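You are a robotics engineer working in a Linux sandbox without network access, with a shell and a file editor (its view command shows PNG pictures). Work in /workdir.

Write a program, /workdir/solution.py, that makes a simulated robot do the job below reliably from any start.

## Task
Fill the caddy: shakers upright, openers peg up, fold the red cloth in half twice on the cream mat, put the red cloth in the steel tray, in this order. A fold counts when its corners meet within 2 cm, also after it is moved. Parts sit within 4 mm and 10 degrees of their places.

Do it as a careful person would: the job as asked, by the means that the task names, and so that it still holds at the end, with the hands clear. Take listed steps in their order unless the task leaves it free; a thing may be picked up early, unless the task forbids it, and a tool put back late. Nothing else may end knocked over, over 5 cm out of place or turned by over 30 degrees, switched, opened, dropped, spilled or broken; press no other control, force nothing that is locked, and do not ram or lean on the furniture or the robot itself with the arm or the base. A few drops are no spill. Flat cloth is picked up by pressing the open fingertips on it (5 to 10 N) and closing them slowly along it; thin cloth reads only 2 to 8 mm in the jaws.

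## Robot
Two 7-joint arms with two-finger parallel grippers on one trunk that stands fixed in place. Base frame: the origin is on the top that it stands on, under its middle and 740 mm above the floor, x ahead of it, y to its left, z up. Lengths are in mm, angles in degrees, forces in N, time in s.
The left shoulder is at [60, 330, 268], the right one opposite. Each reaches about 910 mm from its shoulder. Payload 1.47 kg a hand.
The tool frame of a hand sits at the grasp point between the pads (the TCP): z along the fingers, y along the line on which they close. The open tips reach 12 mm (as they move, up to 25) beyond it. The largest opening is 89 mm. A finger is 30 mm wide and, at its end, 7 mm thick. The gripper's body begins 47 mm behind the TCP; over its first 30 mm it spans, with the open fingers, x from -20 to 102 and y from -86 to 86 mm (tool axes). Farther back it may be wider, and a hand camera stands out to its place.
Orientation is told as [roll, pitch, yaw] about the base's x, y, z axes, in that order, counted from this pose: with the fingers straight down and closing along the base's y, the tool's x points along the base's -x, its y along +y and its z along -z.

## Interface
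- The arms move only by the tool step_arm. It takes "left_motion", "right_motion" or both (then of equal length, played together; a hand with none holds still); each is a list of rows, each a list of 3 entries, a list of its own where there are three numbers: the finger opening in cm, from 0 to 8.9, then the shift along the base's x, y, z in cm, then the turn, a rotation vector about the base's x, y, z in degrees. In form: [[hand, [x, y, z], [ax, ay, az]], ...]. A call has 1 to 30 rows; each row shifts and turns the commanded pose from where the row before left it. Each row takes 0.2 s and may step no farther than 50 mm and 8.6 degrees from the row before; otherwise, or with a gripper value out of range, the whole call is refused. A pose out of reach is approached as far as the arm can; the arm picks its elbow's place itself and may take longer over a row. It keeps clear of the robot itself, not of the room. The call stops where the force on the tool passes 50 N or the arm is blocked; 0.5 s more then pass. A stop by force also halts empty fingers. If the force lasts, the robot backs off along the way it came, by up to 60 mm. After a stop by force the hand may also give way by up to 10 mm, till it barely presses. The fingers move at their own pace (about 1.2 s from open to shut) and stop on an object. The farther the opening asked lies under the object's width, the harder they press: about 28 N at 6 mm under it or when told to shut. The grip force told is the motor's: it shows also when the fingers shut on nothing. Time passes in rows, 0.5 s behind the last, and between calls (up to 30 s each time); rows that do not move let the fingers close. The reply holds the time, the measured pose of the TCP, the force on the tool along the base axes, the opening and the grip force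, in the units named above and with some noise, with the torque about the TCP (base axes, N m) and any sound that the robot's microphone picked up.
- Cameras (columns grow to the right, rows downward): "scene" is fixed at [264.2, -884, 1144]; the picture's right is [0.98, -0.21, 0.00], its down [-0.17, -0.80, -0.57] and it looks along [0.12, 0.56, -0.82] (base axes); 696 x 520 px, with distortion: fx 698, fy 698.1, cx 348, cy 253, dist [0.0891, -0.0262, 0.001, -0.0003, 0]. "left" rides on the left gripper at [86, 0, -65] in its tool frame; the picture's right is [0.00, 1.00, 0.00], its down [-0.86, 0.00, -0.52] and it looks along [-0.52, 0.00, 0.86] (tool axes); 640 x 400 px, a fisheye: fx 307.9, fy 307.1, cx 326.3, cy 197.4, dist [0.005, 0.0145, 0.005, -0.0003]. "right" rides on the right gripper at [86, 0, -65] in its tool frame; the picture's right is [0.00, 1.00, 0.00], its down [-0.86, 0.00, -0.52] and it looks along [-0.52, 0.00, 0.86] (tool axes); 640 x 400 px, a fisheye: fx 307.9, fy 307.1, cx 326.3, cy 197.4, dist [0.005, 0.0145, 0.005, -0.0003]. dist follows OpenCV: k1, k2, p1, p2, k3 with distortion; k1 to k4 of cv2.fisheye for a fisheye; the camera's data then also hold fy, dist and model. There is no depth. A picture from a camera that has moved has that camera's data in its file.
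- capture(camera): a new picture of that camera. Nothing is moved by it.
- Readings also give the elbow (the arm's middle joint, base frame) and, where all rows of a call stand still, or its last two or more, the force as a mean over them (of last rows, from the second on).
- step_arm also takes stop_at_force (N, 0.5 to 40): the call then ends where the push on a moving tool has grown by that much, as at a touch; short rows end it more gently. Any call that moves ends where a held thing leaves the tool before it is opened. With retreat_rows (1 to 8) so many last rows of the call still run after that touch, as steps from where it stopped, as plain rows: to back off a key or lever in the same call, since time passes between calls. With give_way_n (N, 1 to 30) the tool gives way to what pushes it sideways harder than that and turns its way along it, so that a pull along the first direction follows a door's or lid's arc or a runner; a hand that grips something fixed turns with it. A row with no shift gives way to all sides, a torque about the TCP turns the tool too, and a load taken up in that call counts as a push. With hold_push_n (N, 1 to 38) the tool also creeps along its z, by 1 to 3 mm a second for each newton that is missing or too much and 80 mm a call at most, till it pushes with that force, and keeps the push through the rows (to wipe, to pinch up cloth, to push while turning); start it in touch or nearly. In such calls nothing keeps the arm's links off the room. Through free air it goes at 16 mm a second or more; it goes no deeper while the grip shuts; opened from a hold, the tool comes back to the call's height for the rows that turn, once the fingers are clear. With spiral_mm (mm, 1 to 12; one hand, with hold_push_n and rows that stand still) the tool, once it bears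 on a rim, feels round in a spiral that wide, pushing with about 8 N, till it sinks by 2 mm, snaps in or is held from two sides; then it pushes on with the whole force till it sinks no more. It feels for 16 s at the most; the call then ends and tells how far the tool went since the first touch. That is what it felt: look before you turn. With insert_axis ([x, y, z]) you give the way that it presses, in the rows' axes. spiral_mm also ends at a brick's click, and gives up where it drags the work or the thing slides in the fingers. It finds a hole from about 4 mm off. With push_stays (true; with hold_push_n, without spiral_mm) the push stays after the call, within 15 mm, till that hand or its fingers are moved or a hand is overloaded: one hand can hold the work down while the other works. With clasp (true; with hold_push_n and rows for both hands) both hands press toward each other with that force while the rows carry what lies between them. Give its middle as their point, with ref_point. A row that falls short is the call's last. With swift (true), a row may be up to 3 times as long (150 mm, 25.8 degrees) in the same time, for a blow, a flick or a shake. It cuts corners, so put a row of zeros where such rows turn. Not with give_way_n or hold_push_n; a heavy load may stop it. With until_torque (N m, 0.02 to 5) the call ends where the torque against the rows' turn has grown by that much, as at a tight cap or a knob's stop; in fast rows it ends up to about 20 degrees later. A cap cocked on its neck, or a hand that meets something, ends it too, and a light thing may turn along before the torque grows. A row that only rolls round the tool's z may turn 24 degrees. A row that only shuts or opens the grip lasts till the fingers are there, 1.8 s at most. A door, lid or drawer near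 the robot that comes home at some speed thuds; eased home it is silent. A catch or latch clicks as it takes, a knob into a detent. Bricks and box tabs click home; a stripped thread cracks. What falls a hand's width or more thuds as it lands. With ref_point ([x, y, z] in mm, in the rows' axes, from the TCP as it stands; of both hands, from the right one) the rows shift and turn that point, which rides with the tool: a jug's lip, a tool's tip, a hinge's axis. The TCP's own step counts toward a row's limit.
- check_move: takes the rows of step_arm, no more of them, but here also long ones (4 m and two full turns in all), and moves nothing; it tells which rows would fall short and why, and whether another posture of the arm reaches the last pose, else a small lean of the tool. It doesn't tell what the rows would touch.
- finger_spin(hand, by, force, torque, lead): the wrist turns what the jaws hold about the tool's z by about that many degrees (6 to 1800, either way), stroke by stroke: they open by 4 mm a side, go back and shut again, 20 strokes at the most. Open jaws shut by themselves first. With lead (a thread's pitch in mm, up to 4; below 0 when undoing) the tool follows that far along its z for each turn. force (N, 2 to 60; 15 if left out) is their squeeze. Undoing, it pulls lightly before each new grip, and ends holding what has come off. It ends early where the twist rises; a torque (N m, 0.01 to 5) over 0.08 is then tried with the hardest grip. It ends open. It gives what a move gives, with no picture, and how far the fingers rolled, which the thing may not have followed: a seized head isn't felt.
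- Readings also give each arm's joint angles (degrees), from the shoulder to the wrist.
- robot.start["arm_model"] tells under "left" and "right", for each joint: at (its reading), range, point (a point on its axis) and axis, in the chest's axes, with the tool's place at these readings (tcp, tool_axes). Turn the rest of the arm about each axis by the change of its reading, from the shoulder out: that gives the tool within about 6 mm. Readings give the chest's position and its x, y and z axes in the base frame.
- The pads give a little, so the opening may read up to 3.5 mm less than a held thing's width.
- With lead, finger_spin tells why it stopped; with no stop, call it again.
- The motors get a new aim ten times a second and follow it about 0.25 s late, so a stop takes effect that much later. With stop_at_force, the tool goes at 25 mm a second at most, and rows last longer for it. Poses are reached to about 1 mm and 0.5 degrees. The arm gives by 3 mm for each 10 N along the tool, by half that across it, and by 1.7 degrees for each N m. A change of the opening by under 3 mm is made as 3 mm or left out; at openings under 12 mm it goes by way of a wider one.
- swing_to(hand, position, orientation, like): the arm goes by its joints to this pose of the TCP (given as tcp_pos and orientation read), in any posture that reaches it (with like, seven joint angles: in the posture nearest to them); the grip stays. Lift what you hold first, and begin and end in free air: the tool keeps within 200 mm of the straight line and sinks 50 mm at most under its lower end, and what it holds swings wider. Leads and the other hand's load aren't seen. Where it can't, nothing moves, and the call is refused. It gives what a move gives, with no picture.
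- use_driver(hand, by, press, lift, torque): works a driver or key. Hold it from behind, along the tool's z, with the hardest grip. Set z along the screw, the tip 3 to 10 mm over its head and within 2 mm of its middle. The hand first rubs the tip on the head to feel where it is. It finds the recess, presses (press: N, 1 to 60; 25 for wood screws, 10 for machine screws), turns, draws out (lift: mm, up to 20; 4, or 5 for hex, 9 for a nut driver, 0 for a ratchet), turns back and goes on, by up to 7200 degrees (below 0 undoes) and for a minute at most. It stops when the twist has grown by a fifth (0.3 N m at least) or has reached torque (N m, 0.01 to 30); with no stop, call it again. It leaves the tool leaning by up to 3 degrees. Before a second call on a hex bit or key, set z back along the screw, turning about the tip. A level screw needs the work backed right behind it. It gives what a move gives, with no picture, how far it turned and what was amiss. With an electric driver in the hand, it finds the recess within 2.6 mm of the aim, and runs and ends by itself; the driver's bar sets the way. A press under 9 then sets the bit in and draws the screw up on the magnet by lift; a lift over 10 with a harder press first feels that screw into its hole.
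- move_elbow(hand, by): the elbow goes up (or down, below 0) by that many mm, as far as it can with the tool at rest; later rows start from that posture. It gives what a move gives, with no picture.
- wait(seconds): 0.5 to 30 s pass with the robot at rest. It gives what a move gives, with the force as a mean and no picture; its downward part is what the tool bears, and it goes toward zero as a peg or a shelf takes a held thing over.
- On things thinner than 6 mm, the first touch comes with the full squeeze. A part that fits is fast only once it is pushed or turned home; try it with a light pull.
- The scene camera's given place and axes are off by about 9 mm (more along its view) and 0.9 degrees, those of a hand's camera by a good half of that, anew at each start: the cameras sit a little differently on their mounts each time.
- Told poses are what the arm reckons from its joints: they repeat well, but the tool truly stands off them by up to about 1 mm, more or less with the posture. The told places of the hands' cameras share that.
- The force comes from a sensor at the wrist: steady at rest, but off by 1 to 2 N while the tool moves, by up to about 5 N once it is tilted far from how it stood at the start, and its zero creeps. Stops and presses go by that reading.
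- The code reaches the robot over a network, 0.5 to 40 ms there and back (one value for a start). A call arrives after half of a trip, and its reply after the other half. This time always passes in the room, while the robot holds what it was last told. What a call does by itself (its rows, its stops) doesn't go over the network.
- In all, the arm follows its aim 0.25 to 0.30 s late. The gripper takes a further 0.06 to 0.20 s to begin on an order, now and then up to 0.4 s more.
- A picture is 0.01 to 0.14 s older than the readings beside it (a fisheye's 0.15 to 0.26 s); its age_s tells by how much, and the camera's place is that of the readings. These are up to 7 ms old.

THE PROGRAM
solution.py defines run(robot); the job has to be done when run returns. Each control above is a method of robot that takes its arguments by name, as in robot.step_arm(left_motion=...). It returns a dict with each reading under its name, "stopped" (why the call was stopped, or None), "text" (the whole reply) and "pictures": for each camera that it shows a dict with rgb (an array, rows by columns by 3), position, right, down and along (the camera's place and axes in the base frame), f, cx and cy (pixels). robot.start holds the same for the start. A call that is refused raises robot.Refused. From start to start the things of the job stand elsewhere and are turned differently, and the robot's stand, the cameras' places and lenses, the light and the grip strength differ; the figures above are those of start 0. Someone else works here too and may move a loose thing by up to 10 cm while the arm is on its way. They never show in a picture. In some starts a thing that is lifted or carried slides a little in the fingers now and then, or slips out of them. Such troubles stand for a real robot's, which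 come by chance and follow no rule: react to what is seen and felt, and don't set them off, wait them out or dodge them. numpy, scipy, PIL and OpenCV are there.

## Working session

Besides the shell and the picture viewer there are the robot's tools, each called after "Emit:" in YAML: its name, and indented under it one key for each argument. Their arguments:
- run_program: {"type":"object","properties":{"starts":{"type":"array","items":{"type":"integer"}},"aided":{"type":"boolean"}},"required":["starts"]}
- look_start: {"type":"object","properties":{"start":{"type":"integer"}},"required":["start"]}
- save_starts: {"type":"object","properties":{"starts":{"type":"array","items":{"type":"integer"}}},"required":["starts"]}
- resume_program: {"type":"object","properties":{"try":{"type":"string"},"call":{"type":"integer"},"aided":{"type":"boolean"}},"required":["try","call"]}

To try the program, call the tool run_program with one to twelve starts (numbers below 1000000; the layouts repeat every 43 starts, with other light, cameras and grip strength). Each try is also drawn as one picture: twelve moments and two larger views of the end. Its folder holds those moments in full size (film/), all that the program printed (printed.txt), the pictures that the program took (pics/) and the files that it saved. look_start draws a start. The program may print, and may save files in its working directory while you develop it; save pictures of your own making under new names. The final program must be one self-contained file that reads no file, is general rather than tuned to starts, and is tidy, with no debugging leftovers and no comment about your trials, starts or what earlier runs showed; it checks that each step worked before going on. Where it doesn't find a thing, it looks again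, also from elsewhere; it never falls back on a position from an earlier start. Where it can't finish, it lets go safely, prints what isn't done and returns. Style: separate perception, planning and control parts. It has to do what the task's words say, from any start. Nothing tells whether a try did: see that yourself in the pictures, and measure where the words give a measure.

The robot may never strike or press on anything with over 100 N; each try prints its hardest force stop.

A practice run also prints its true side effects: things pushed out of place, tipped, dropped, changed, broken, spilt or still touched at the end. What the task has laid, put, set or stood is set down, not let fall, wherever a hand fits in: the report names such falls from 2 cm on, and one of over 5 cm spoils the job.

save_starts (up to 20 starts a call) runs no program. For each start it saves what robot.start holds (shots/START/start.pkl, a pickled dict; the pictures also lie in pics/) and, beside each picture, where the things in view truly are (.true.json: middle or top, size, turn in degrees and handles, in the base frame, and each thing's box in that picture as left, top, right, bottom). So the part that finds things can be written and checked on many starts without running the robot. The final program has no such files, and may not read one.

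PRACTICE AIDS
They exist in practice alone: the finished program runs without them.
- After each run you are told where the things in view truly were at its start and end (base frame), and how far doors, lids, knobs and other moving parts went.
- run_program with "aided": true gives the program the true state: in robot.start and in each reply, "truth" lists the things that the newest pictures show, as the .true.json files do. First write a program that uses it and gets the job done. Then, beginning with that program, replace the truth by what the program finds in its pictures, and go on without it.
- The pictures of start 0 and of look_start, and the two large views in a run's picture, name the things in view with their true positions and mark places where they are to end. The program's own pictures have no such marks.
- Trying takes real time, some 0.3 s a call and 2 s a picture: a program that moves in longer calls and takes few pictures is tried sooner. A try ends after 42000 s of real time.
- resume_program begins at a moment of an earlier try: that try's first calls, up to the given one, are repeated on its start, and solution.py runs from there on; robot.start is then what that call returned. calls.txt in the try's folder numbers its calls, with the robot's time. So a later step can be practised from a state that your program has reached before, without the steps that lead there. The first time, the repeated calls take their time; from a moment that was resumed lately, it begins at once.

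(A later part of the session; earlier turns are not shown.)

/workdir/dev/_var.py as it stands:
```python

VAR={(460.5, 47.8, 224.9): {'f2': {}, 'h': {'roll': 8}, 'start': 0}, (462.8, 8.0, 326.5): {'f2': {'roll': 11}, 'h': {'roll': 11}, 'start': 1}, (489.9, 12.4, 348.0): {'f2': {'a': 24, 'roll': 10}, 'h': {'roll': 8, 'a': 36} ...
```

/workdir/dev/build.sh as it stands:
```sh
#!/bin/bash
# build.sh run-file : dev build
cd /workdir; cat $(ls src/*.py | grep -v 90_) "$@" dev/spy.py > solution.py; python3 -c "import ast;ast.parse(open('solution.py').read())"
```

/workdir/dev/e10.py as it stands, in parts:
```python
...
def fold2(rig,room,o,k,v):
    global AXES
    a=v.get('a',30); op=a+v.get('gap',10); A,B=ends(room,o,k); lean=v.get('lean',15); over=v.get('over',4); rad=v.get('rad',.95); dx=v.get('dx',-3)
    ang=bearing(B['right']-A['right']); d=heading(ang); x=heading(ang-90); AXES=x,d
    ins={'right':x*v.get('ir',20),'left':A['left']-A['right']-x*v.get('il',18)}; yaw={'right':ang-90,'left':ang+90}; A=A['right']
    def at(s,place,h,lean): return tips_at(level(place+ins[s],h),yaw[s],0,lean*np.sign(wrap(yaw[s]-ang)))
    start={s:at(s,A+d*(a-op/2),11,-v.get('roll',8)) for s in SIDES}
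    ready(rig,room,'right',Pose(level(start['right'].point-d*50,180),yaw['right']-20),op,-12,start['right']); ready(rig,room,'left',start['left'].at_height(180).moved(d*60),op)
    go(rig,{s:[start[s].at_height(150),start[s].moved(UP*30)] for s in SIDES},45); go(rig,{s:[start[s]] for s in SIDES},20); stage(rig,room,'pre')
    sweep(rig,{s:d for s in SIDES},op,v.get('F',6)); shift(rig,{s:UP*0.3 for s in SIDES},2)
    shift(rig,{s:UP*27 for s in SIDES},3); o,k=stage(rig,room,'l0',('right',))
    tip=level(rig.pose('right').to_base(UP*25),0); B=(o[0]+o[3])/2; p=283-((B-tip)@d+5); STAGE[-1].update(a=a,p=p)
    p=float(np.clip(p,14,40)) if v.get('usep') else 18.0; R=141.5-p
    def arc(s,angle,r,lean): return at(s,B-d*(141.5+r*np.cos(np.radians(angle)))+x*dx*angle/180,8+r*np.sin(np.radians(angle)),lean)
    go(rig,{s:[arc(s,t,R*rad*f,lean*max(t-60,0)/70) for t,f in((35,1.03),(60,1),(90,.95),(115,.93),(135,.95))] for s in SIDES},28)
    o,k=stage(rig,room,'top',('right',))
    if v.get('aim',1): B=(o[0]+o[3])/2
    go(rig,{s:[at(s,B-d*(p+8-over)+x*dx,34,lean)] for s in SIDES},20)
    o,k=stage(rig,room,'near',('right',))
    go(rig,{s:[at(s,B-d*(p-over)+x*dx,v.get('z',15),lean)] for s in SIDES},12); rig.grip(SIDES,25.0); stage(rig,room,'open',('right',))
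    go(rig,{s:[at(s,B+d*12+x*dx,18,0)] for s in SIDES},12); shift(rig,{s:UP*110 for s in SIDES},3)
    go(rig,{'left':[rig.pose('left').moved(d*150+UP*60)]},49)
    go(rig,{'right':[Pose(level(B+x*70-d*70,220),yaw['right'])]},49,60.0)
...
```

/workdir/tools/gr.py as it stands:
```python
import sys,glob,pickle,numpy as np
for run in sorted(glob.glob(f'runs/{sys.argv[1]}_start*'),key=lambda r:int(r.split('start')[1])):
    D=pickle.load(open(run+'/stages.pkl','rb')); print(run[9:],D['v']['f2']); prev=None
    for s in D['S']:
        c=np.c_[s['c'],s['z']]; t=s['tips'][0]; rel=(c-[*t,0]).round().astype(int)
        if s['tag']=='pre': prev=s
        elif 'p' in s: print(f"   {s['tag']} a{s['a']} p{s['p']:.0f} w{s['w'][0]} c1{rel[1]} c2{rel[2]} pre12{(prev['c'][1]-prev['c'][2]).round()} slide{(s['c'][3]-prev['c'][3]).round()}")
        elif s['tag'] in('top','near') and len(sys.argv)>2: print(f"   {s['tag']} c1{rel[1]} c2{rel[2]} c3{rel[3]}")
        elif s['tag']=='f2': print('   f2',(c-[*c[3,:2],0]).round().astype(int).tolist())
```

```bash
cd /workdir; sed -i "s/start\[s\].at_height(150),start\[s\].moved/start[s].at_height(110),start[s].moved/; s/ready(rig,room,'left',start\['left'\].at_height(180).moved(d\*60),op)/ready(rig,room,'left',Pose(level(start['left'].point+d*60,170),yaw['left']),op)/" dev/e10.py; sed -i "s/'roll': 14/'roll': 13/" dev/_var.py; dev/build.sh dev/_var.py dev/e10.py; python3 dev/mock.py 0 1 3 8 11 15 16 30 31 32 33 37 | cut -c1-200 | grep -v '^$'
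```

```text
Done 72.5
0 []
Done 72.10000000000001
1 []
Done 71.9
3 []
Done 75.10000000000002
8 []
Done 71.9
11 []
Done 70.89999999999999
15 []
Done 75.70000000000003
16 []
Done 71.9
30 []
Done 75.10000000000002
31 []
Done 72.1
32 []
Done 71.5
33 []
Done 71.5
37 []
```

Emit:
run_program:
  starts: [0,1,3,8,11,15,16,30,31,32,33,37]
  aided: true

```text
start 0: the program ran to its end; ended at 107 s after 54 calls; force stops 0; side effects: none; picture: runs/021_start0/film.png
truly, at the start (base frame, mm): stall caddy middle [351.0, -336.0, 16.0], turned 4.0 degrees; salt shaker middle [154.0, -274.0, 37.0], turned -149.0 degrees; peg opener middle [370.0, -247.0, 9.0], turned -87.0 degrees; mint shaker middle [161.0, -161.0, 37.0], turned 70.0 degrees; peg opener middle [403.0, -177.0, 9.0], turned -82.0 degrees; spice shaker middle [289.0, -251.0, 37.0], turned -92.0 degrees; red cloth middle [421.0, 21.0, 5.0], its own corners [[228.0, 172.0, 5.0], [223.0, -110.0, 6.0], [605.0, -123.0, 5.0], [611.0, 159.0, 5.0]], 100% lying open; cream mat top [429.0, 30.0, 4.0], turned -90.0 degrees; tray top [640.0, -266.0, 4.0], turned -3.0 degrees; steel tray middle [640.0, -266.0, 10.0], turned -3.0 degrees
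truly, at the end (base frame, mm): stall caddy middle [351.0, -336.0, 16.0], turned 4.0 degrees; salt shaker middle [154.0, -274.0, 37.0], turned -149.0 degrees; peg opener middle [370.0, -247.0, 9.0], turned -87.0 degrees; mint shaker middle [161.0, -161.0, 37.0], turned 70.0 degrees; peg opener middle [403.0, -177.0, 9.0], turned -83.0 degrees; spice shaker middle [289.0, -251.0, 37.0], turned -92.0 degrees; red cloth middle [608.0, -282.0, 8.0], its own corners [[511.0, -219.0, 8.0], [517.0, -213.0, 8.0], [520.0, -224.0, 10.0], [516.0, -224.0, 6.0]], 27% lying open; cream mat top [429.0, 30.0, 4.0], turned -90.0 degrees; tray top [640.0, -266.0, 4.0], turned -3.0 degrees; steel tray middle [640.0, -266.0, 10.0], turned -3.0 degrees
Done 106.5

start 1: the program ran to its end; ended at 99 s after 54 calls; force stops 0; side effects: none; picture: runs/021_start1/film.png
truly, at the start (base frame, mm): stall caddy middle [322.0, -334.0, 16.0], turned -3.0 degrees; salt shaker middle [288.0, -253.0, 37.0], turned -118.0 degrees; peg opener middle [238.0, -163.0, 9.0], turned -92.0 degrees; mint shaker middle [418.0, -244.0, 37.0], turned 16.0 degrees; peg opener middle [349.0, -166.0, 9.0], turned -93.0 degrees; spice shaker middle [129.0, -212.0, 37.0], turned -145.0 degrees; red cloth middle [430.0, 30.0, 5.0], its own corners [[235.0, 179.0, 5.0], [233.0, -104.0, 6.0], [616.0, -113.0, 5.0], [619.0, 170.0, 5.0]], 100% lying open; cream mat top [429.0, 30.0, 4.0], turned -90.0 degrees; tray top [629.0, -257.0, 4.0], turned 0.0 degrees; steel tray middle [629.0, -257.0, 10.0], turned 0.0 degrees
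truly, at the end (base frame, mm): stall caddy middle [322.0, -334.0, 16.0], turned -3.0 degrees; salt shaker middle [288.0, -253.0, 37.0], turned -118.0 degrees; peg opener middle [238.0, -163.0, 9.0], turned -92.0 degrees; mint shaker middle [418.0, -244.0, 37.0], turned 16.0 degrees; peg opener middle [349.0, -166.0, 9.0], turned -93.0 degrees; spice shaker middle [129.0, -212.0, 37.0], turned -145.0 degrees; red cloth middle [613.0, -283.0, 12.0], its own corners [[569.0, -149.0, 7.0], [499.0, -319.0, 5.0], [495.0, -300.0, 5.0], [569.0, -149.0, 5.0]], 36% lying open; cream mat top [429.0, 30.0, 4.0], turned -90.0 degrees; tray top [627.0, -252.0, 4.0], turned -1.0 degrees; steel tray middle [627.0, -252.0, 10.0], turned -1.0 degrees
Done 98.9

start 3: the program ran to its end; ended at 58 s after 24 calls; force stops 1, the hardest at 50 N; side effects: none; picture: runs/021_start3/film.png
truly, at the start (base frame, mm): stall caddy middle [332.0, -344.0, 16.0], turned 3.0 degrees; salt shaker middle [126.0, -203.0, 37.0], turned -54.0 degrees; peg opener middle [261.0, -190.0, 9.0], turned -82.0 degrees; mint shaker middle [296.0, -244.0, 37.0], turned -131.0 degrees; peg opener middle [383.0, -172.0, 9.0], turned -97.0 degrees; spice shaker middle [426.0, -235.0, 37.0], turned -107.0 degrees; red cloth middle [430.0, 30.0, 5.0], its own corners [[235.0, 179.0, 5.0], [233.0, -104.0, 6.0], [616.0, -113.0, 5.0], [619.0, 170.0, 5.0]], 100% lying open; cream mat top [429.0, 30.0, 4.0], turned -90.0 degrees; tray top [629.0, -257.0, 4.0], turned 0.0 degrees; steel tray middle [629.0, -257.0, 10.0], turned 0.0 degrees
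truly, at the end (base frame, mm): stall caddy middle [332.0, -344.0, 16.0], turned 3.0 degrees; salt shaker middle [126.0, -203.0, 37.0], turned -54.0 degrees; peg opener middle [261.0, -190.0, 9.0], turned -82.0 degrees; mint shaker middle [296.0, -244.0, 37.0], turned -131.0 degrees; peg opener middle [383.0, -172.0, 9.0], turned -97.0 degrees; spice shaker middle [426.0, -235.0, 37.0], turned -107.0 degrees; red cloth middle [513.0, 15.0, 6.0], its own corners [[421.0, 164.0, 7.0], [414.0, -119.0, 8.0], [418.0, -121.0, 5.0], [431.0, 161.0, 5.0]], 53% lying open; cream mat top [429.0, 30.0, 4.0], turned -90.0 degrees; tray top [629.0, -257.0, 4.0], turned 0.0 degrees; steel tray middle [629.0, -257.0, 10.0], turned 0.0 degrees
!! <run_path>.Failure: stopped in row 4 (left hand): the force on the tool passed its limit at 50 N (the readings are from after the stop); the commanded pose is now the measured one

start 8: the program ran to its end; ended at 104 s after 53 calls; force stops 0; side effects: none; picture: runs/021_start8/film.png
truly, at the start (base frame, mm): stall caddy middle [325.0, -348.0, 16.0], turned 0.0 degrees; salt shaker middle [176.0, -164.0, 37.0], turned -62.0 degrees; peg opener middle [325.0, -231.0, 9.0], turned -115.0 degrees; mint shaker middle [242.0, -257.0, 37.0], turned -93.0 degrees; peg opener middle [389.0, -169.0, 9.0], turned -86.0 degrees; spice shaker middle [445.0, -232.0, 37.0], turned 64.0 degrees; red cloth middle [430.0, 30.0, 5.0], its own corners [[235.0, 179.0, 5.0], [233.0, -104.0, 6.0], [616.0, -113.0, 5.0], [619.0, 170.0, 5.0]], 100% lying open; cream mat top [429.0, 30.0, 4.0], turned -90.0 degrees; tray top [644.0, -270.0, 4.0], turned -3.0 degrees; steel tray middle [644.0, -270.0, 10.0], turned -3.0 degrees
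truly, at the end (base frame, mm): stall caddy middle [325.0, -348.0, 16.0], turned 0.0 degrees; salt shaker middle [176.0, -164.0, 37.0], turned -62.0 degrees; peg opener middle [325.0, -231.0, 9.0], turned -115.0 degrees; mint shaker middle [242.0, -257.0, 37.0], turned -93.0 degrees; peg opener middle [390.0, -170.0, 9.0], turned -93.0 degrees; spice shaker middle [445.0, -232.0, 37.0], turned 64.0 degrees; red cloth middle [604.0, -293.0, 9.0], its own corners [[514.0, -229.0, 14.0], [514.0, -225.0, 17.0], [515.0, -235.0, 17.0], [515.0, -233.0, 6.0]], 26% lying open; cream mat top [429.0, 30.0, 4.0], turned -90.0 degrees; tray top [645.0, -277.0, 4.0], turned -1.0 degrees; steel tray middle [645.0, -277.0, 10.0], turned -1.0 degrees
Done 104.2

start 11: the program ran to its end; ended at 109 s after 55 calls; force stops 0; side effects: none; picture: runs/021_start11/film.png
truly, at the start (base frame, mm): stall caddy middle [346.0, -347.0, 16.0], turned -1.0 degrees; salt shaker middle [112.0, -132.0, 37.0], turned 43.0 degrees; peg opener middle [216.0, -171.0, 9.0], turned -84.0 degrees; mint shaker middle [353.0, -216.0, 37.0], turned -93.0 degrees; peg opener middle [436.0, -174.0, 9.0], turned -84.0 degrees; spice shaker middle [263.0, -236.0, 37.0], turned -41.0 degrees; red cloth middle [420.0, 36.0, 5.0], its own corners [[220.0, 178.0, 5.0], [228.0, -104.0, 6.0], [611.0, -100.0, 5.0], [603.0, 182.0, 5.0]], 100% lying open; cream mat top [429.0, 30.0, 4.0], turned -90.0 degrees; tray top [632.0, -269.0, 4.0], turned -1.0 degrees; steel tray middle [632.0, -269.0, 10.0], turned -1.0 degrees
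truly, at the end (base frame, mm): stall caddy middle [346.0, -347.0, 16.0], turned -1.0 degrees; salt shaker middle [112.0, -132.0, 37.0], turned 43.0 degrees; peg opener middle [216.0, -171.0, 9.0], turned -84.0 degrees; mint shaker middle [353.0, -216.0, 37.0], turned -93.0 degrees; peg opener middle [436.0, -174.0, 9.0], turned -84.0 degrees; spice shaker middle [263.0, -236.0, 37.0], turned -41.0 degrees; red cloth middle [632.0, -256.0, 8.0], its own corners [[552.0, -167.0, 7.0], [561.0, -167.0, 8.0], [560.0, -187.0, 10.0], [558.0, -170.0, 5.0]], 27% lying open; cream mat top [429.0, 30.0, 4.0], turned -90.0 degrees; tray top [632.0, -269.0, 4.0], turned -1.0 degrees; steel tray middle [632.0, -269.0, 10.0], turned -1.0 degrees
Done 108.8

start 15: the program ran to its end; ended at 102 s after 54 calls; force stops 0; side effects: none; picture: runs/021_start15/film.png
truly, at the start (base frame, mm): stall caddy middle [318.0, -345.0, 16.0], turned -2.0 degrees; salt shaker middle [153.0, -249.0, 37.0], turned 119.0 degrees; peg opener middle [291.0, -239.0, 9.0], turned -66.0 degrees; mint shaker middle [165.0, -134.0, 37.0], turned -78.0 degrees; peg opener middle [376.0, -167.0, 9.0], turned -87.0 degrees; spice shaker middle [403.0, -232.0, 37.0], turned -115.0 degrees; red cloth middle [423.0, 33.0, 5.0], its own corners [[221.0, 172.0, 5.0], [233.0, -110.0, 6.0], [616.0, -100.0, 5.0], [604.0, 182.0, 5.0]], 100% lying open; cream mat top [429.0, 30.0, 4.0], turned -90.0 degrees; tray top [637.0, -264.0, 4.0], turned -1.0 degrees; steel tray middle [637.0, -264.0, 10.0], turned -1.0 degrees
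truly, at the end (base frame, mm): stall caddy middle [318.0, -345.0, 16.0], turned -2.0 degrees; salt shaker middle [153.0, -249.0, 37.0], turned 119.0 degrees; peg opener middle [291.0, -239.0, 9.0], turned -66.0 degrees; mint shaker middle [165.0, -134.0, 37.0], turned -78.0 degrees; peg opener middle [376.0, -167.0, 9.0], turned -87.0 degrees; spice shaker middle [403.0, -232.0, 37.0], turned -115.0 degrees; red cloth middle [610.0, -283.0, 8.0], its own corners [[528.0, -196.0, 7.0], [535.0, -198.0, 8.0], [538.0, -215.0, 11.0], [534.0, -203.0, 5.0]], 27% lying open; cream mat top [429.0, 30.0, 4.0], turned -90.0 degrees; tray top [637.0, -264.0, 4.0], turned -1.0 degrees; steel tray middle [637.0, -264.0, 10.0], turned -1.0 degrees
Done 101.8

start 16: the program ran to its end; ended at 68 s after 28 calls; force stops 1, the hardest at 62 N; side effects: sk cloth is still touched; picture: runs/021_start16/film.png
truly, at the start (base frame, mm): stall caddy middle [334.0, -333.0, 16.0], turned 5.0 degrees; salt shaker middle [247.0, -253.0, 37.0], turned 14.0 degrees; peg opener middle [212.0, -174.0, 9.0], turned -118.0 degrees; mint shaker middle [82.0, -167.0, 37.0], turned -36.0 degrees; peg opener middle [406.0, -193.0, 9.0], turned -89.0 degrees; spice shaker middle [326.0, -237.0, 37.0], turned -90.0 degrees; red cloth middle [446.0, 32.0, 5.0], its own corners [[251.0, 180.0, 5.0], [250.0, -103.0, 6.0], [633.0, -110.0, 5.0], [634.0, 173.0, 5.0]], 100% lying open; cream mat top [429.0, 30.0, 4.0], turned -90.0 degrees; tray top [633.0, -263.0, 4.0], turned 1.0 degrees; steel tray middle [633.0, -263.0, 10.0], turned 1.0 degrees
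truly, at the end (base frame, mm): stall caddy middle [334.0, -333.0, 16.0], turned 5.0 degrees; salt shaker middle [247.0, -253.0, 37.0], turned 14.0 degrees; peg opener middle [212.0, -174.0, 9.0], turned -118.0 degrees; peg opener middle [406.0, -193.0, 9.0], turned -89.0 degrees; spice shaker middle [326.0, -237.0, 37.0], turned -90.0 degrees; red cloth middle [533.0, 49.0, 31.0], its own corners [[440.0, 164.0, 7.0], [439.0, 29.0, 123.0], [514.0, -73.0, 21.0], [450.0, 162.0, 5.0]], 36% lying open; cream mat top [429.0, 30.0, 4.0], turned -90.0 degrees; tray top [633.0, -263.0, 4.0], turned 1.0 degrees; steel tray middle [633.0, -263.0, 10.0], turned 1.0 degrees
!! <run_path>.Failure: stopped in row 11 (left hand): the arm was blocked (arm near the other arm); the commanded pose is now the measured one

start 30: the program ran to its end; ended at 66 s after 29 calls; force stops 0; side effects: sk cloth is still touched; picture: runs/021_start30/film.png
truly, at the start (base frame, mm): stall caddy middle [347.0, -318.0, 16.0], turned 1.0 degrees; salt shaker middle [154.0, -177.0, 37.0], turned 41.0 degrees; peg opener middle [273.0, -243.0, 9.0], turned -86.0 degrees; mint shaker middle [180.0, -328.0, 37.0], turned -4.0 degrees; peg opener middle [345.0, -197.0, 9.0], turned -91.0 degrees; spice shaker middle [444.0, -235.0, 37.0], turned -106.0 degrees; red cloth middle [417.0, 32.0, 5.0], its own corners [[223.0, 182.0, 5.0], [219.0, -100.0, 6.0], [602.0, -112.0, 5.0], [606.0, 171.0, 5.0]], 100% lying open; cream mat top [429.0, 30.0, 4.0], turned -90.0 degrees; tray top [629.0, -267.0, 4.0], turned -1.0 degrees; steel tray middle [629.0, -267.0, 10.0], turned -1.0 degrees
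truly, at the end (base frame, mm): stall caddy middle [347.0, -318.0, 16.0], turned 1.0 degrees; salt shaker middle [154.0, -177.0, 37.0], turned 41.0 degrees; peg opener middle [273.0, -243.0, 9.0], turned -86.0 degrees; mint shaker middle [180.0, -328.0, 37.0], turned -4.0 degrees; peg opener middle [345.0, -197.0, 9.0], turned -91.0 degrees; spice shaker middle [444.0, -235.0, 37.0], turned -106.0 degrees; red cloth middle [526.0, 40.0, 32.0], its own corners [[431.0, 154.0, 7.0], [438.0, 15.0, 122.0], [439.0, 13.0, 111.0], [440.0, 151.0, 5.0]], 33% lying open; cream mat top [429.0, 30.0, 4.0], turned -90.0 degrees; tray top [629.0, -267.0, 4.0], turned -1.0 degrees; steel tray middle [629.0, -267.0, 10.0], turned -1.0 degrees
!! <run_path>.Failure: stopped in row 10 (left hand): the arm was blocked (arm near the other arm); the commanded pose is now the measured one

start 31: the program ran to its end; ended at 105 s after 54 calls; force stops 0; side effects: none; picture: runs/021_start31/film.png
truly, at the start (base frame, mm): stall caddy middle [339.0, -325.0, 16.0], turned 0.0 degrees; salt shaker middle [258.0, -244.0, 37.0], turned -84.0 degrees; peg opener middle [343.0, -259.0, 9.0], turned -91.0 degrees; mint shaker middle [158.0, -207.0, 37.0], turned -11.0 degrees; peg opener middle [386.0, -171.0, 9.0], turned -84.0 degrees; spice shaker middle [436.0, -231.0, 37.0], turned -78.0 degrees; red cloth middle [414.0, 28.0, 5.0], its own corners [[219.0, 176.0, 5.0], [218.0, -107.0, 6.0], [601.0, -114.0, 5.0], [602.0, 169.0, 5.0]], 100% lying open; cream mat top [429.0, 30.0, 4.0], turned -90.0 degrees; tray top [629.0, -266.0, 4.0], turned -3.0 degrees; steel tray middle [629.0, -266.0, 10.0], turned -3.0 degrees
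truly, at the end (base frame, mm): stall caddy middle [339.0, -325.0, 16.0], turned 0.0 degrees; salt shaker middle [258.0, -244.0, 37.0], turned -84.0 degrees; peg opener middle [343.0, -259.0, 9.0], turned -91.0 degrees; mint shaker middle [158.0, -207.0, 37.0], turned -11.0 degrees; peg opener middle [386.0, -171.0, 9.0], turned -84.0 degrees; spice shaker middle [436.0, -231.0, 37.0], turned -78.0 degrees; red cloth middle [623.0, -248.0, 8.0], its own corners [[546.0, -168.0, 7.0], [556.0, -154.0, 26.0], [556.0, -160.0, 23.0], [552.0, -173.0, 5.0]], 29% lying open; cream mat top [429.0, 30.0, 4.0], turned -90.0 degrees; tray top [629.0, -266.0, 4.0], turned -3.0 degrees; steel tray middle [629.0, -266.0, 10.0], turned -3.0 degrees
Done 104.5

start 32: the program ran to its end; ended at 106 s after 55 calls; force stops 0; side effects: none; picture: runs/021_start32/film.png
truly, at the start (base frame, mm): stall caddy middle [339.0, -337.0, 16.0], turned -2.0 degrees; salt shaker middle [76.0, -196.0, 37.0], turned 177.0 degrees; peg opener middle [242.0, -204.0, 9.0], turned -100.0 degrees; mint shaker middle [328.0, -227.0, 37.0], turned 170.0 degrees; peg opener middle [426.0, -171.0, 9.0], turned -81.0 degrees; spice shaker middle [422.0, -253.0, 37.0], turned -102.0 degrees; red cloth middle [431.0, 23.0, 5.0], its own corners [[235.0, 169.0, 5.0], [236.0, -113.0, 6.0], [619.0, -117.0, 5.0], [618.0, 165.0, 5.0]], 100% lying open; cream mat top [429.0, 30.0, 4.0], turned -90.0 degrees; tray top [641.0, -258.0, 4.0], turned 3.0 degrees; steel tray middle [641.0, -258.0, 10.0], turned 3.0 degrees
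truly, at the end (base frame, mm): stall caddy middle [339.0, -337.0, 16.0], turned -2.0 degrees; salt shaker middle [76.0, -196.0, 37.0], turned 177.0 degrees; peg opener middle [242.0, -204.0, 9.0], turned -100.0 degrees; mint shaker middle [328.0, -227.0, 37.0], turned 170.0 degrees; peg opener middle [426.0, -171.0, 9.0], turned -81.0 degrees; spice shaker middle [422.0, -253.0, 37.0], turned -102.0 degrees; red cloth middle [648.0, -240.0, 8.0], its own corners [[571.0, -157.0, 30.0], [581.0, -156.0, 31.0], [573.0, -168.0, 18.0], [580.0, -160.0, 20.0]], 27% lying open; cream mat top [429.0, 30.0, 4.0], turned -90.0 degrees; tray top [641.0, -258.0, 4.0], turned 3.0 degrees; steel tray middle [641.0, -258.0, 10.0], turned 3.0 degrees
Done 106.1

start 33: the program ran to its end; ended at 101 s after 54 calls; force stops 0; side effects: none; picture: runs/021_start33/film.png
truly, at the start (base frame, mm): stall caddy middle [290.0, -341.0, 16.0], turned 3.0 degrees; salt shaker middle [191.0, -239.0, 37.0], turned -166.0 degrees; peg opener middle [236.0, -174.0, 9.0], turned -107.0 degrees; mint shaker middle [323.0, -223.0, 37.0], turned -116.0 degrees; peg opener middle [367.0, -170.0, 9.0], turned -95.0 degrees; spice shaker middle [412.0, -252.0, 37.0], turned 20.0 degrees; red cloth middle [430.0, 30.0, 5.0], its own corners [[235.0, 179.0, 5.0], [233.0, -104.0, 6.0], [616.0, -113.0, 5.0], [619.0, 170.0, 5.0]], 100% lying open; cream mat top [429.0, 30.0, 4.0], turned -90.0 degrees; tray top [630.0, -265.0, 4.0], turned 4.0 degrees; steel tray middle [630.0, -265.0, 10.0], turned 4.0 degrees
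truly, at the end (base frame, mm): stall caddy middle [290.0, -341.0, 16.0], turned 3.0 degrees; salt shaker middle [191.0, -239.0, 37.0], turned -166.0 degrees; peg opener middle [236.0, -174.0, 9.0], turned -107.0 degrees; mint shaker middle [323.0, -223.0, 37.0], turned -116.0 degrees; peg opener middle [361.0, -186.0, 9.0], turned -120.0 degrees; spice shaker middle [412.0, -252.0, 37.0], turned 20.0 degrees; red cloth middle [611.0, -285.0, 13.0], its own corners [[609.0, -151.0, 33.0], [466.0, -303.0, 33.0], [464.0, -302.0, 27.0], [605.0, -165.0, 18.0]], 39% lying open; cream mat top [429.0, 30.0, 4.0], turned -90.0 degrees; tray top [630.0, -265.0, 4.0], turned 4.0 degrees; steel tray middle [630.0, -265.0, 10.0], turned 4.0 degrees
Done 101.4

start 37: the program ran to its end; ended at 104 s after 55 calls; force stops 1, the hardest at 73 N; side effects: none; picture: runs/021_start37/film.png
truly, at the start (base frame, mm): stall caddy middle [310.0, -337.0, 16.0], turned 0.0 degrees; salt shaker middle [273.0, -241.0, 37.0], turned 83.0 degrees; peg opener middle [234.0, -180.0, 9.0], turned -99.0 degrees; mint shaker middle [353.0, -231.0, 37.0], turned 21.0 degrees; peg opener middle [367.0, -173.0, 9.0], turned -97.0 degrees; spice shaker middle [445.0, -250.0, 37.0], turned -160.0 degrees; red cloth middle [416.0, 29.0, 5.0], its own corners [[217.0, 172.0, 5.0], [223.0, -110.0, 6.0], [606.0, -108.0, 5.0], [600.0, 174.0, 5.0]], 100% lying open; cream mat top [429.0, 30.0, 4.0], turned -90.0 degrees; tray top [629.0, -257.0, 4.0], turned 0.0 degrees; steel tray middle [629.0, -257.0, 10.0], turned 0.0 degrees
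truly, at the end (base frame, mm): stall caddy middle [310.0, -337.0, 16.0], turned 0.0 degrees; salt shaker middle [273.0, -241.0, 37.0], turned 83.0 degrees; peg opener middle [234.0, -180.0, 9.0], turned -99.0 degrees; mint shaker middle [353.0, -231.0, 37.0], turned 21.0 degrees; peg opener middle [367.0, -173.0, 9.0], turned -97.0 degrees; spice shaker middle [445.0, -250.0, 37.0], turned -160.0 degrees; red cloth middle [627.0, -237.0, 9.0], its own corners [[551.0, -156.0, 7.0], [561.0, -143.0, 28.0], [562.0, -151.0, 26.0], [558.0, -157.0, 5.0]], 28% lying open; cream mat top [429.0, 30.0, 4.0], turned -90.0 degrees; tray top [629.0, -257.0, 4.0], turned 0.0 degrees; steel tray middle [629.0, -257.0, 10.0], turned 0.0 degrees
Done 103.8
```

```bash
cd /workdir; python3 tools/st.py 021 f1,f2,h; python3 tools/gr.py 021 1; for s in 3 16 30 37; do grep -B1 STOP runs/021_start$s/out.txt | cut -c1-420; done
```

```text
021:0 / roll8 |1 L[-10 3] R[-5 2] |f2 *12/12* 0[-10 3] 1[-4 11] 2[-2 2] z[7 7 10 5] w4.4 |h *11/12* 0[-5 5] 1[1 11] 2[4 0] z[8 8 10 6] ang-33 at[-126 39]
021:1 roll11 / roll11 |1 L[-9 4] R[-5 3] |f2 *282/282* 0[-10 3] 1[ 2 -275] 2[ 5 -279] z[7 9 5 5] w2.1 |h *184/184* 0[0 0] 1[-70 -170] 2[-74 -151] z[7 5 5 5] ang4 at[-96 28]
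021:3 a24 roll10 / roll8 a36 |1 L[-10 3] R[-4 2]
021:8 roll6 / roll10 a36 |1 L[-10 3] R[-2 2] |f2 *11/12* 0[-9 4] 1[-3 11] 2[0 3] z[7 7 10 5] w3.6 |h *10/14* 0[-1 4] 1[-1 8] 2[0 -2] z[14 17 17 6] ang-33 at[-131 33]
021:11 a24 aim0 / roll6 |1 L[-9 3] R[-4 3] |f2 *20/20* 0[-9 3] 1[0 3] 2[-2 -16] z[7 8 9 5] w3.7 |h *22/22* 0[-6 3] 1[3 3] 2[2 -17] z[7 8 10 5] ang-49 at[-76 95]
021:15 ir28 il15 aim0 / roll8 a28 |1 L[-9 3] R[-4 3] |f2 *19/19* 0[-8 6] 1[-2 7] 2[3 -9] z[7 8 11 5] w1.6 |h *21/22* 0[-6 7] 1[1 5] 2[4 -12] z[7 8 11 5] ang-45 at[-104 59]
021:16 a34 usep1 / roll8 twist20 |1 L[-9 3] R[-4 3]
021:30 roll11 a27 F10 rad0.88 / roll8 z45 |1 L[-9 3] R[-2 3]
021:31 ir14 aim0 rad1.0 / roll12 a40 |1 L[-10 3] R[-3 2] |f2 *23/23* 0[-9 3] 1[-3 23] 2[0 19] z[7 5 9 5] w3.5 |h *19/29* 0[-6 5] 1[4 19] 2[4 13] z[7 26 23 5] ang-51 at[-82 98]
021:32 F3.5 over10 / roll8 a40 F8 |1 L[-8 3] R[-3 3] |f2 *20/20* 0[-10 3] 1[-4 7] 2[-7 -13] z[7 8 9 5] w3.2 |h *14/19* 0[-9 3] 1[1 4] 2[-7 -8] z[30 31 18 20] ang-50 at[-60 101]
021:33 roll13 a27 aim0 over0 / roll8 a54 |1 L[-9 4] R[-5 4] |f2 *286/286* 0[-9 4] 1[-12 -279] 2[-7 -282] z[7 8 5 5] w4.0 |h *209/209* 0[4 14] 1[-139 -138] 2[-141 -137] z[33 33 27 18] ang-5 at[-91 41]
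021:37 ir28 il15 roll10 over8 aim0 / roll6 a40 |1 L[-8 3] R[-4 3] |f2 *19/19* 0[-10 2] 1[-4 19] 2[-1 13] z[7 5 10 5] w3.2 |h *16/27* 0[-7 1] 1[3 14] 2[4 6] z[7 28 26 5] ang-53 at[-71 105]
start0 {}
   l0 a30 p20 w2.5 c1[-14  -1  51] c2[-12  -2  48] pre12[-5.  2.] slide[-11. -22.]
   top c1[-14   7 104] c2[-12   5 102] c3[-9 62  5]
   near c1[-14   6  53] c2[-12   5  50] c3[-11  23   5]
   f2 [[-10, 3, 7], [-4, 11, 7], [-2, 2, 10], [0, 0, 5]]
start1 {'roll': 11}
   l0 a30 p32 w0.0 c1[-20 -29   9] c2[-17 -33   5] pre12[-5.  3.] slide[-13.  -8.]
   top c1[  -9 -214    9] c2[  -6 -218    5] c3[-11  61   5]
   near c1[ -10 -254    9] c2[  -7 -258    5] c3[-12  21   5]
   f2 [[-10, 3, 7], [2, -275, 9], [5, -279, 5], [0, 0, 5]]
start3 {'a': 24, 'roll': 10}
start8 {'roll': 6}
   l0 a30 p21 w2.3 c1[-15  -2  51] c2[-14  -2  48] pre12[-2.  2.] slide[-12. -21.]
   top c1[-14   5 105] c2[-13   4 103] c3[-10  61   5]
   near c1[-14   5  52] c2[-14   3  50] c3[-13  22   5]
   f2 [[-9, 4, 7], [-3, 11, 7], [0, 3, 10], [0, 0, 5]]
start11 {'a': 24, 'aim': 0}
   l0 a24 p28 w1.9 c1[-10  -2  47] c2[ -8 -30   5] pre12[-4.  3.] slide[  0. -11.]
   top c1[-10   3  98] c2[  76 -104   16] c3[-14  59   5]
   near c1[-9  3 46] c2[  66 -123   26] c3[-13  17   5]
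   f2 [[-9, 3, 7], [0, 3, 8], [-2, -16, 9], [0, 0, 5]]
start15 {'ir': 28, 'il': 15, 'aim': 0}
   l0 a30 p19 w2.7 c1[-20  -3  55] c2[-14  -2  44] pre12[-4.  3.] slide[-3.  5.]
   top c1[-20   5 103] c2[-15   1  94] c3[-23  60   5]
   near c1[-20   4  52] c2[-15   1  42] c3[-21  24   5]
   f2 [[-8, 6, 7], [-2, 7, 8], [3, -9, 11], [0, 0, 5]]
start16 {'a': 34, 'usep': 1}
start30 {'roll': 11, 'a': 27, 'F': 10, 'rad': 0.88}
start31 {'ir': 14, 'aim': 0, 'rad': 1.0}
   l0 a30 p26 w2.6 c1[-9 -3 48] c2[-6 -3 47] pre12[-4.  2.] slide[-14. -24.]
   top c1[ -8   5 107] c2[ -6   4 107] c3[-6 48  5]
   near c1[-8  4 50] c2[-5  3 50] c3[-4 11  5]
   f2 [[-9, 3, 7], [-3, 23, 5], [0, 19, 9], [0, 0, 5]]
start32 {'F': 3.5, 'over': 10}
   l0 a30 p37 w2.1 c1[-13  -2  52] c2[-12 -41   5] pre12[-3.  3.] slide[  2. -14.]
   top c1[-13   3 100] c2[  71 -100   20] c3[-14  57   5]
   near c1[-12   3  48] c2[  54 -120   29] c3[-11  15   5]
   f2 [[-10, 3, 7], [-4, 7, 8], [-7, -13, 9], [0, 0, 5]]
start33 {'roll': 13, 'a': 27, 'aim': 0, 'over': 0}
   l0 a27 p25 w0.0 c1[-23 -27   8] c2[-18 -31   5] pre12[-5.  4.] slide[0. 0.]
   top c1[ -23 -218    8] c2[ -18 -222    5] c3[-11  61   5]
   near c1[ -24 -255    8] c2[ -19 -259    5] c3[-12  24   5]
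   f2 [[-9, 4, 7], [-12, -279, 8], [-7, -282, 5], [0, 0, 5]]
start37 {'ir': 28, 'il': 15, 'roll': 10, 'over': 8, 'aim': 0}
   l0 a30 p15 w18.9 c1[-27 -11  21] c2[-24 -10  17] pre12[-4.  3.] slide[ -7. -14.]
   top c1[-27   6 100] c2[-23   4  99] c3[-24  61   5]
   near c1[-26   5  50] c2[-23   3  48] c3[-22  14   5]
   f2 [[-10, 2, 7], [-4, 19, 5], [-1, 13, 10], [0, 0, 5]]
#23 [56.9] step_arm5  l p[584.0, -122.5, 115.3] o[-9.0, 0.3, 178.0] F[0.1, 0.1, -0.1] w34.0 g0.0 j[44, 69, -2, 27, -5, 90, 41] | r p[436.5, -117.6, 109.9] o[9.8, -0.1, -2.1] F[0.3, 0.1, 0.2] w33.6 g0.1 j[-28, 1, 54, 139, 13, 36, -161] (4s) NOTE ['left hand out of reach, approached as far as the arm can: row 4 (row 4: the arm is stretched; short by 7.0 mm and 1.0 degrees)']
#24 [58.4] step_arm4  l p[582.2, -126.8, 42.0] o[-10.1, -0.3, 178.1] F[0.7, -0.5, 1.3] w33.6 g0.0 j[44, 74, -2, 30, -5, 84, 42] | r p[435.1, -117.8, 41.2] o[10.0, 0.1, -2.0] F[-0.1, -0.4, -0.7] w33.6 g0.0 j[-21, 16, 46, 141, -5, 23, -150] (8s) STOP stopped in row 4 (left hand): the force on the tool passed its limit at 50  NOTE ['stops so far: 1, the hardest at 50 N']
#25 [64.1] step_arm2  l p[584.3, -120.1, 28.9] o[-5.7, 1.5, 179.5] F[9.0, -38.1, -0.1] w30.4 g25.1 j[43, 63, -1, 53, -5, 67, 44] | r p[436.2, -92.9, 31.1] o[8.1, -0.3, -1.0] F[1.0, -1.7, 6.9] w2.9 g25.7 j[-13, 19, 41, 138, -14, 24, -141] (20s) NOTE ['the right wrist leant on something, up to 12 N']
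#26 [65.1] step_arm3  l p[586.3, -119.6, 32.1] o[-5.5, 2.3, -179.9] F[1.4, 0.6, 0.8] w18.8 g0.6 j[43, 62, -2, 54, -5, 66, 44] | r p[435.3, -92.9, 39.2] o[8.1, -0.4, -1.2] F[0.6, -0.4, 1.5] w1.7 g26.1 j[-14, 18, 43, 138, -12, 25, -142] (16s) STOP stopped in row 3 (left hand): the force on the tool passed its limit at 62  NOTE ['the left wrist leant on something, up to 22 N', 'stops so far: 1, the hardest at 62 N']
--
  TRUE l0 [[12, 144, 7], [-12, -120, 19], [-6, -130, 5], [20, 139, 5]] hull [[165, -157], [200, 110], [12, 144], [-6, -130]] top 20.0
#28 [68.4] step_arm13  l p[608.6, 25.1, 141.2] o[5.8, -0.3, 178.8] F[0.2, 2.0, -1.0] w2.9 g10.8 j[-5, 42, 44, 85, -25, 62, 41] | r p[457.7, 30.7, 142.9] o[-6.2, 0.4, -1.1] F[-0.8, 0.7, -0.7] w1.2 g25.8 j[8, 27, 41, 102, -24, 64, -120] (54s) STOP stopped in row 11 (left hand): the arm was blocked (arm near the other arm) NOTE ['the left wrist leant on something, up to 7 N', 'stops so far: 2, the hardest at 62 N']
#26 [61.9] step_arm2  l p[580.6, -126.6, 29.9] o[-9.1, 1.6, 178.2] F[10.6, -28.9, 2.5] w20.9 g23.9 j[46, 67, -5, 45, -4, 73, 43] | r p[434.0, -125.4, 29.8] o[7.9, 0.5, -2.2] F[-4.3, -43.3, 3.9] w15.7 g22.9 j[-17, 17, 41, 141, -9, 24, -147] (17s)
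#27 [63.0] step_arm3  l p[581.2, -126.2, 32.4] o[-8.3, 1.6, 179.5] F[0.6, 0.5, 5.8] w10.4 g4.6 j[46, 66, -5, 46, -3, 73, 44] | r p[431.6, -103.3, 41.5] o[10.3, 0.0, -1.3] F[-0.3, -0.2, 0.6] w2.9 g7.7 j[-19, 16, 46, 141, -6, 23, -148] (19s) STOP stopped in row 3 (right hand): the arm was blocked; the commanded pose is n NOTE ['the left wrist leant on something, up to 17 N', 'stops so far: 1']
--
  TRUE l0 [[5, 128, 7], [-10, -130, 28], [-9, -129, 17], [14, 124, 5]] hull [[173, -158], [195, 101], [5, 128], [-10, -130]] top 28.0
#29 [66.2] step_arm12  l p[602.3, 8.3, 133.1] o[5.7, 0.2, 177.8] F[1.2, 1.6, -0.5] w3.2 g3.4 j[-2, 42, 42, 85, -25, 60, 42] | r p[451.0, 15.7, 135.1] o[-6.1, 0.2, -1.7] F[-0.4, 0.1, -0.1] w2.3 g24.0 j[6, 24, 42, 107, -23, 61, -120] (47s) STOP stopped in row 10 (left hand): the arm was blocked (arm near the other arm) NOTE ['the left wrist leant on something, up to 7 N', 'stops so far: 2']
#26 [61.3] step_arm2  l p[591.5, -121.8, 28.4] o[-7.8, 1.5, 180.0] F[18.7, -40.5, -2.7] w28.8 g25.8 j[44, 68, -4, 43, -3, 73, 44] | r p[450.4, -121.4, 28.5] o[8.7, 0.2, -0.2] F[-2.6, -39.2, 0.0] w28.8 g27.7 j[-17, 20, 40, 138, -11, 24, -148] (15s)
#27 [62.2] step_arm3  l p[595.9, -114.8, 31.5] o[-7.6, 2.0, -179.2] F[-2.3, 3.6, 6.2] w19.1 g0.1 j[44, 67, -4, 45, -3, 72, 44] | r p[450.9, -120.0, 31.3] o[8.8, 0.0, 0.2] F[-3.7, -4.1, 19.2] w18.9 g0.9 j[-18, 20, 41, 138, -11, 24, -148] (14s) STOP stopped in row 2 (left hand): the force on the tool passed its limit at 73  NOTE ['stops so far: 1, the hardest at 73 N']
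```

```bash
cd /workdir; ls runs/021_start0/pics | head -40; cat tools/mont.py; for s in 0 8 11 15 31 32 37; do grep -h "closed\|HAULP\|TRUE h\|TRUE f2" runs/021_start$s/out.txt | cut -c1-200; done
```

```text
000_left.json
000_left.png
000_right.json
000_right.png
000_scene.json
000_scene.png
022_right.json
022_right.png
032_scene.json
032_scene.png
037_right.json
037_right.png
039_right.json
039_right.png
042_right.json
042_right.png
045_right.json
045_right.png
051_right.json
051_right.png
061_right.json
061_right.png
064_right.json
064_right.png
068_right.json
068_right.png
import sys,cv2,numpy as np
def mont(ims,cols,w,out,labels=None):
    r=[]
    for i,im in enumerate(ims):
        h=int(im.shape[0]*w/im.shape[1]); im=cv2.resize(im,(w,h),interpolation=cv2.INTER_AREA if w<im.shape[1] else cv2.INTER_CUBIC)
        if labels: cv2.putText(im,str(labels[i]),(4,16),0,0.5,(0,255,255),1)
        r.append(im)
    H=max(i.shape[0] for i in r)
    r=[np.pad(i,((0,H-i.shape[0]),(0,0),(0,0))) for i in r]
    while len(r)%cols: r.append(np.zeros_like(r[0]))
    cv2.imwrite(out,np.vstack([np.hstack(r[i:i+cols]) for i in range(0,len(r),cols)]))
if __name__=='__main__':
    out,cols,w=sys.argv[1],int(sys.argv[2]),int(sys.argv[3]); f=sys.argv[4:]
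    mont([cv2.imread(x) for x in f],cols,w,out,['/'.join(x.split('/')[-3:]).replace('/pics','').replace('.png','')[-34:] for x in f])
  TRUE f2 [[-19, 113, 7], [-13, 121, 7], [-11, 112, 10], [-9, 110, 5]] hull [[160, -33], [171, 105], [-13, 121], [-30, -21]] top 26.0
  closed [174. -38.] [160. -33.]
  TRUE hlift [[-20, 112, 8], [-11, 117, 8], [-7, 106, 10], [-11, 109, 5]] hull [[118, -36], [174, 88], [-20, 112], [-33, -21]] top 35.0
  HAULP 43.72229861948452
  TRUE hdown [[87, -253, 7], [97, -247, 8], [100, -258, 10], [95, -258, 5]] hull [[99, -385], [247, -382], [281, -245], [87, -253]] top 31.0
  TRUE h [[82, -249, 8], [88, -243, 8], [91, -254, 10], [87, -254, 6]] hull [[90, -385], [275, -371], [272, -238], [88, -243]] top 28.0
  TRUE f2 [[-21, 113, 7], [-15, 120, 7], [-12, 112, 10], [-12, 109, 5]] hull [[156, -36], [169, 101], [-15, 120], [-35, -22]] top 27.0
  closed [173. -36.] [156. -36.]
  TRUE hlift [[-25, 96, 7], [-17, 101, 8], [-14, 91, 10], [-15, 92, 5]] hull [[123, -46], [167, 81], [-25, 96], [-34, -43]] top 34.0
  HAULP 42.308859389921736
  TRUE hdown [[85, -261, 11], [90, -257, 11], [91, -267, 12], [91, -266, 6]] hull [[89, -401], [272, -365], [276, -257], [85, -261]] top 28.0
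  TRUE h [[85, -259, 14], [85, -255, 17], [86, -265, 17], [86, -263, 6]] hull [[85, -399], [271, -381], [269, -248], [85, -255]] top 26.0
  TRUE f2 [[-15, 121, 7], [-6, 121, 8], [-8, 102, 9], [-6, 118, 5]] hull [[-8, -25], [182, -9], [176, 128], [-15, 121]] top 24.0
  closed [184. -20.] [182.  -9.]
  TRUE hlift [[-15, 119, 7], [-6, 119, 8], [-5, 100, 10], [-6, 116, 5]] hull [[-3, -26], [151, 0], [177, 122], [-15, 119]] top 39.0
  HAULP 45.169956985093336
  TRUE hdown [[125, -199, 7], [134, -202, 8], [133, -221, 10], [130, -204, 5]] hull [[258, -359], [309, -245], [125, -199], [100, -343]] top 30.0
  TRUE h [[123, -197, 7], [132, -197, 8], [131, -217, 10], [129, -200, 5]] hull [[276, -372], [313, -246], [123, -197], [97, -338]] top 22.0
  TRUE f2 [[-17, 152, 7], [-11, 153, 8], [-6, 137, 11], [-9, 146, 5]] hull [[161, 1], [172, 135], [-17, 152], [-29, 6]] top 24.0
  closed [183.  10.] [161.   1.]
  TRUE hlift [[-13, 149, 7], [-6, 149, 8], [-2, 132, 11], [-5, 143, 5]] hull [[160, 2], [179, 120], [-13, 149], [-29, 4]] top 30.0
  HAULP 32.16044572060164
  TRUE hdown [[105, -230, 7], [112, -232, 8], [115, -248, 11], [111, -237, 5]] hull [[266, -381], [294, -271], [105, -230], [82, -377]] top 24.0
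  TRUE h [[99, -226, 7], [106, -228, 8], [109, -245, 11], [105, -233, 5]] hull [[262, -392], [288, -265], [99, -226], [77, -373]] top 23.0
  TRUE f2 [[-24, 92, 7], [-18, 112, 5], [-15, 108, 9], [-15, 89, 5]] hull [[161, -42], [165, 102], [-18, 112], [-31, -34]] top 26.0
  closed [171. -55.] [161. -42.]
  TRUE hlift [[-23, 92, 7], [-17, 112, 5], [-14, 106, 10], [-14, 90, 5]] hull [[133, -41], [168, 101], [-17, 112], [-29, -34]] top 29.0
  HAULP 41.168631259919636
  TRUE hdown [[121, -203, 7], [132, -189, 24], [132, -195, 21], [127, -208, 5]] hull [[249, -366], [310, -232], [132, -189], [89, -326]] top 25.0
  TRUE h [[117, -198, 7], [127, -184, 26], [127, -190, 23], [123, -203, 5]] hull [[263, -369], [305, -227], [127, -184], [84, -321]] top 26.0
  TRUE f2 [[-12, 116, 7], [-6, 120, 8], [-9, 100, 9], [-2, 113, 5]] hull [[-8, -29], [182, -14], [177, 121], [-12, 116]] top 25.0
  closed [185. -29.] [182. -14.]
  TRUE hlift [[-11, 113, 7], [-4, 116, 8], [-4, 95, 10], [-1, 111, 5]] hull [[-1, -32], [177, 17], [184, 117], [-11, 113]] top 33.0
  HAULP 42.51098728770623
  TRUE hdown [[145, -186, 25], [155, -187, 28], [148, -201, 16], [153, -190, 19]] hull [[262, -354], [333, -234], [145, -186], [114, -322]] top 28.0
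  TRUE h [[142, -187, 30], [152, -186, 31], [144, -198, 18], [151, -190, 20]] hull [[289, -358], [330, -232], [142, -187], [110, -318]] top 31.0
  TRUE f2 [[-24, 113, 7], [-18, 130, 5], [-15, 124, 10], [-14, 111, 5]] hull [[163, -20], [170, 124], [-18, 130], [-28, -12]] top 26.0
  closed [175. -28.] [163. -20.]
  TRUE hlift [[-22, 114, 7], [-16, 130, 5], [-12, 123, 11], [-13, 112, 5]] hull [[136, -17], [173, 123], [-16, 130], [-25, -12]] top 27.0
  HAULP 39.14954639744741
  TRUE hdown [[126, -186, 7], [135, -176, 26], [136, -184, 24], [133, -191, 5]] hull [[251, -357], [316, -223], [135, -176], [92, -308]] top 29.0
  TRUE h [[122, -186, 7], [132, -173, 28], [133, -181, 26], [129, -187, 5]] hull [[265, -360], [312, -219], [132, -173], [88, -304]] top 28.0
```

```bash
cd /workdir; cat tools/v.sh; python3 tools/mont.py view/a.png 4 480 runs/021_start0/pics/0{22,37,39,42,51,61,64,68}_right.png $(ls runs/021_start37/pics/*_right.png | tail -4) $(ls runs/021_start11/pics/*_right.png | sed -n '3,4p;8p;10p')
```

```text
#!/bin/bash
# v.sh run from to [width]
sed 's/ j\[[^]]*\]//; s/ ([0-9]*s)//; s/step_arm/s/; s/swing_to {.*}/swing/; s/stop_at_force/saf/; s/stopped in row/row/; s/(right hand): //' runs/$1/out.txt | awk -v a=$2 -v b=$3 '/^#/{n=substr($1,2)+0} n>=a&&n<=b' | cut -c1-${4:-170}
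```

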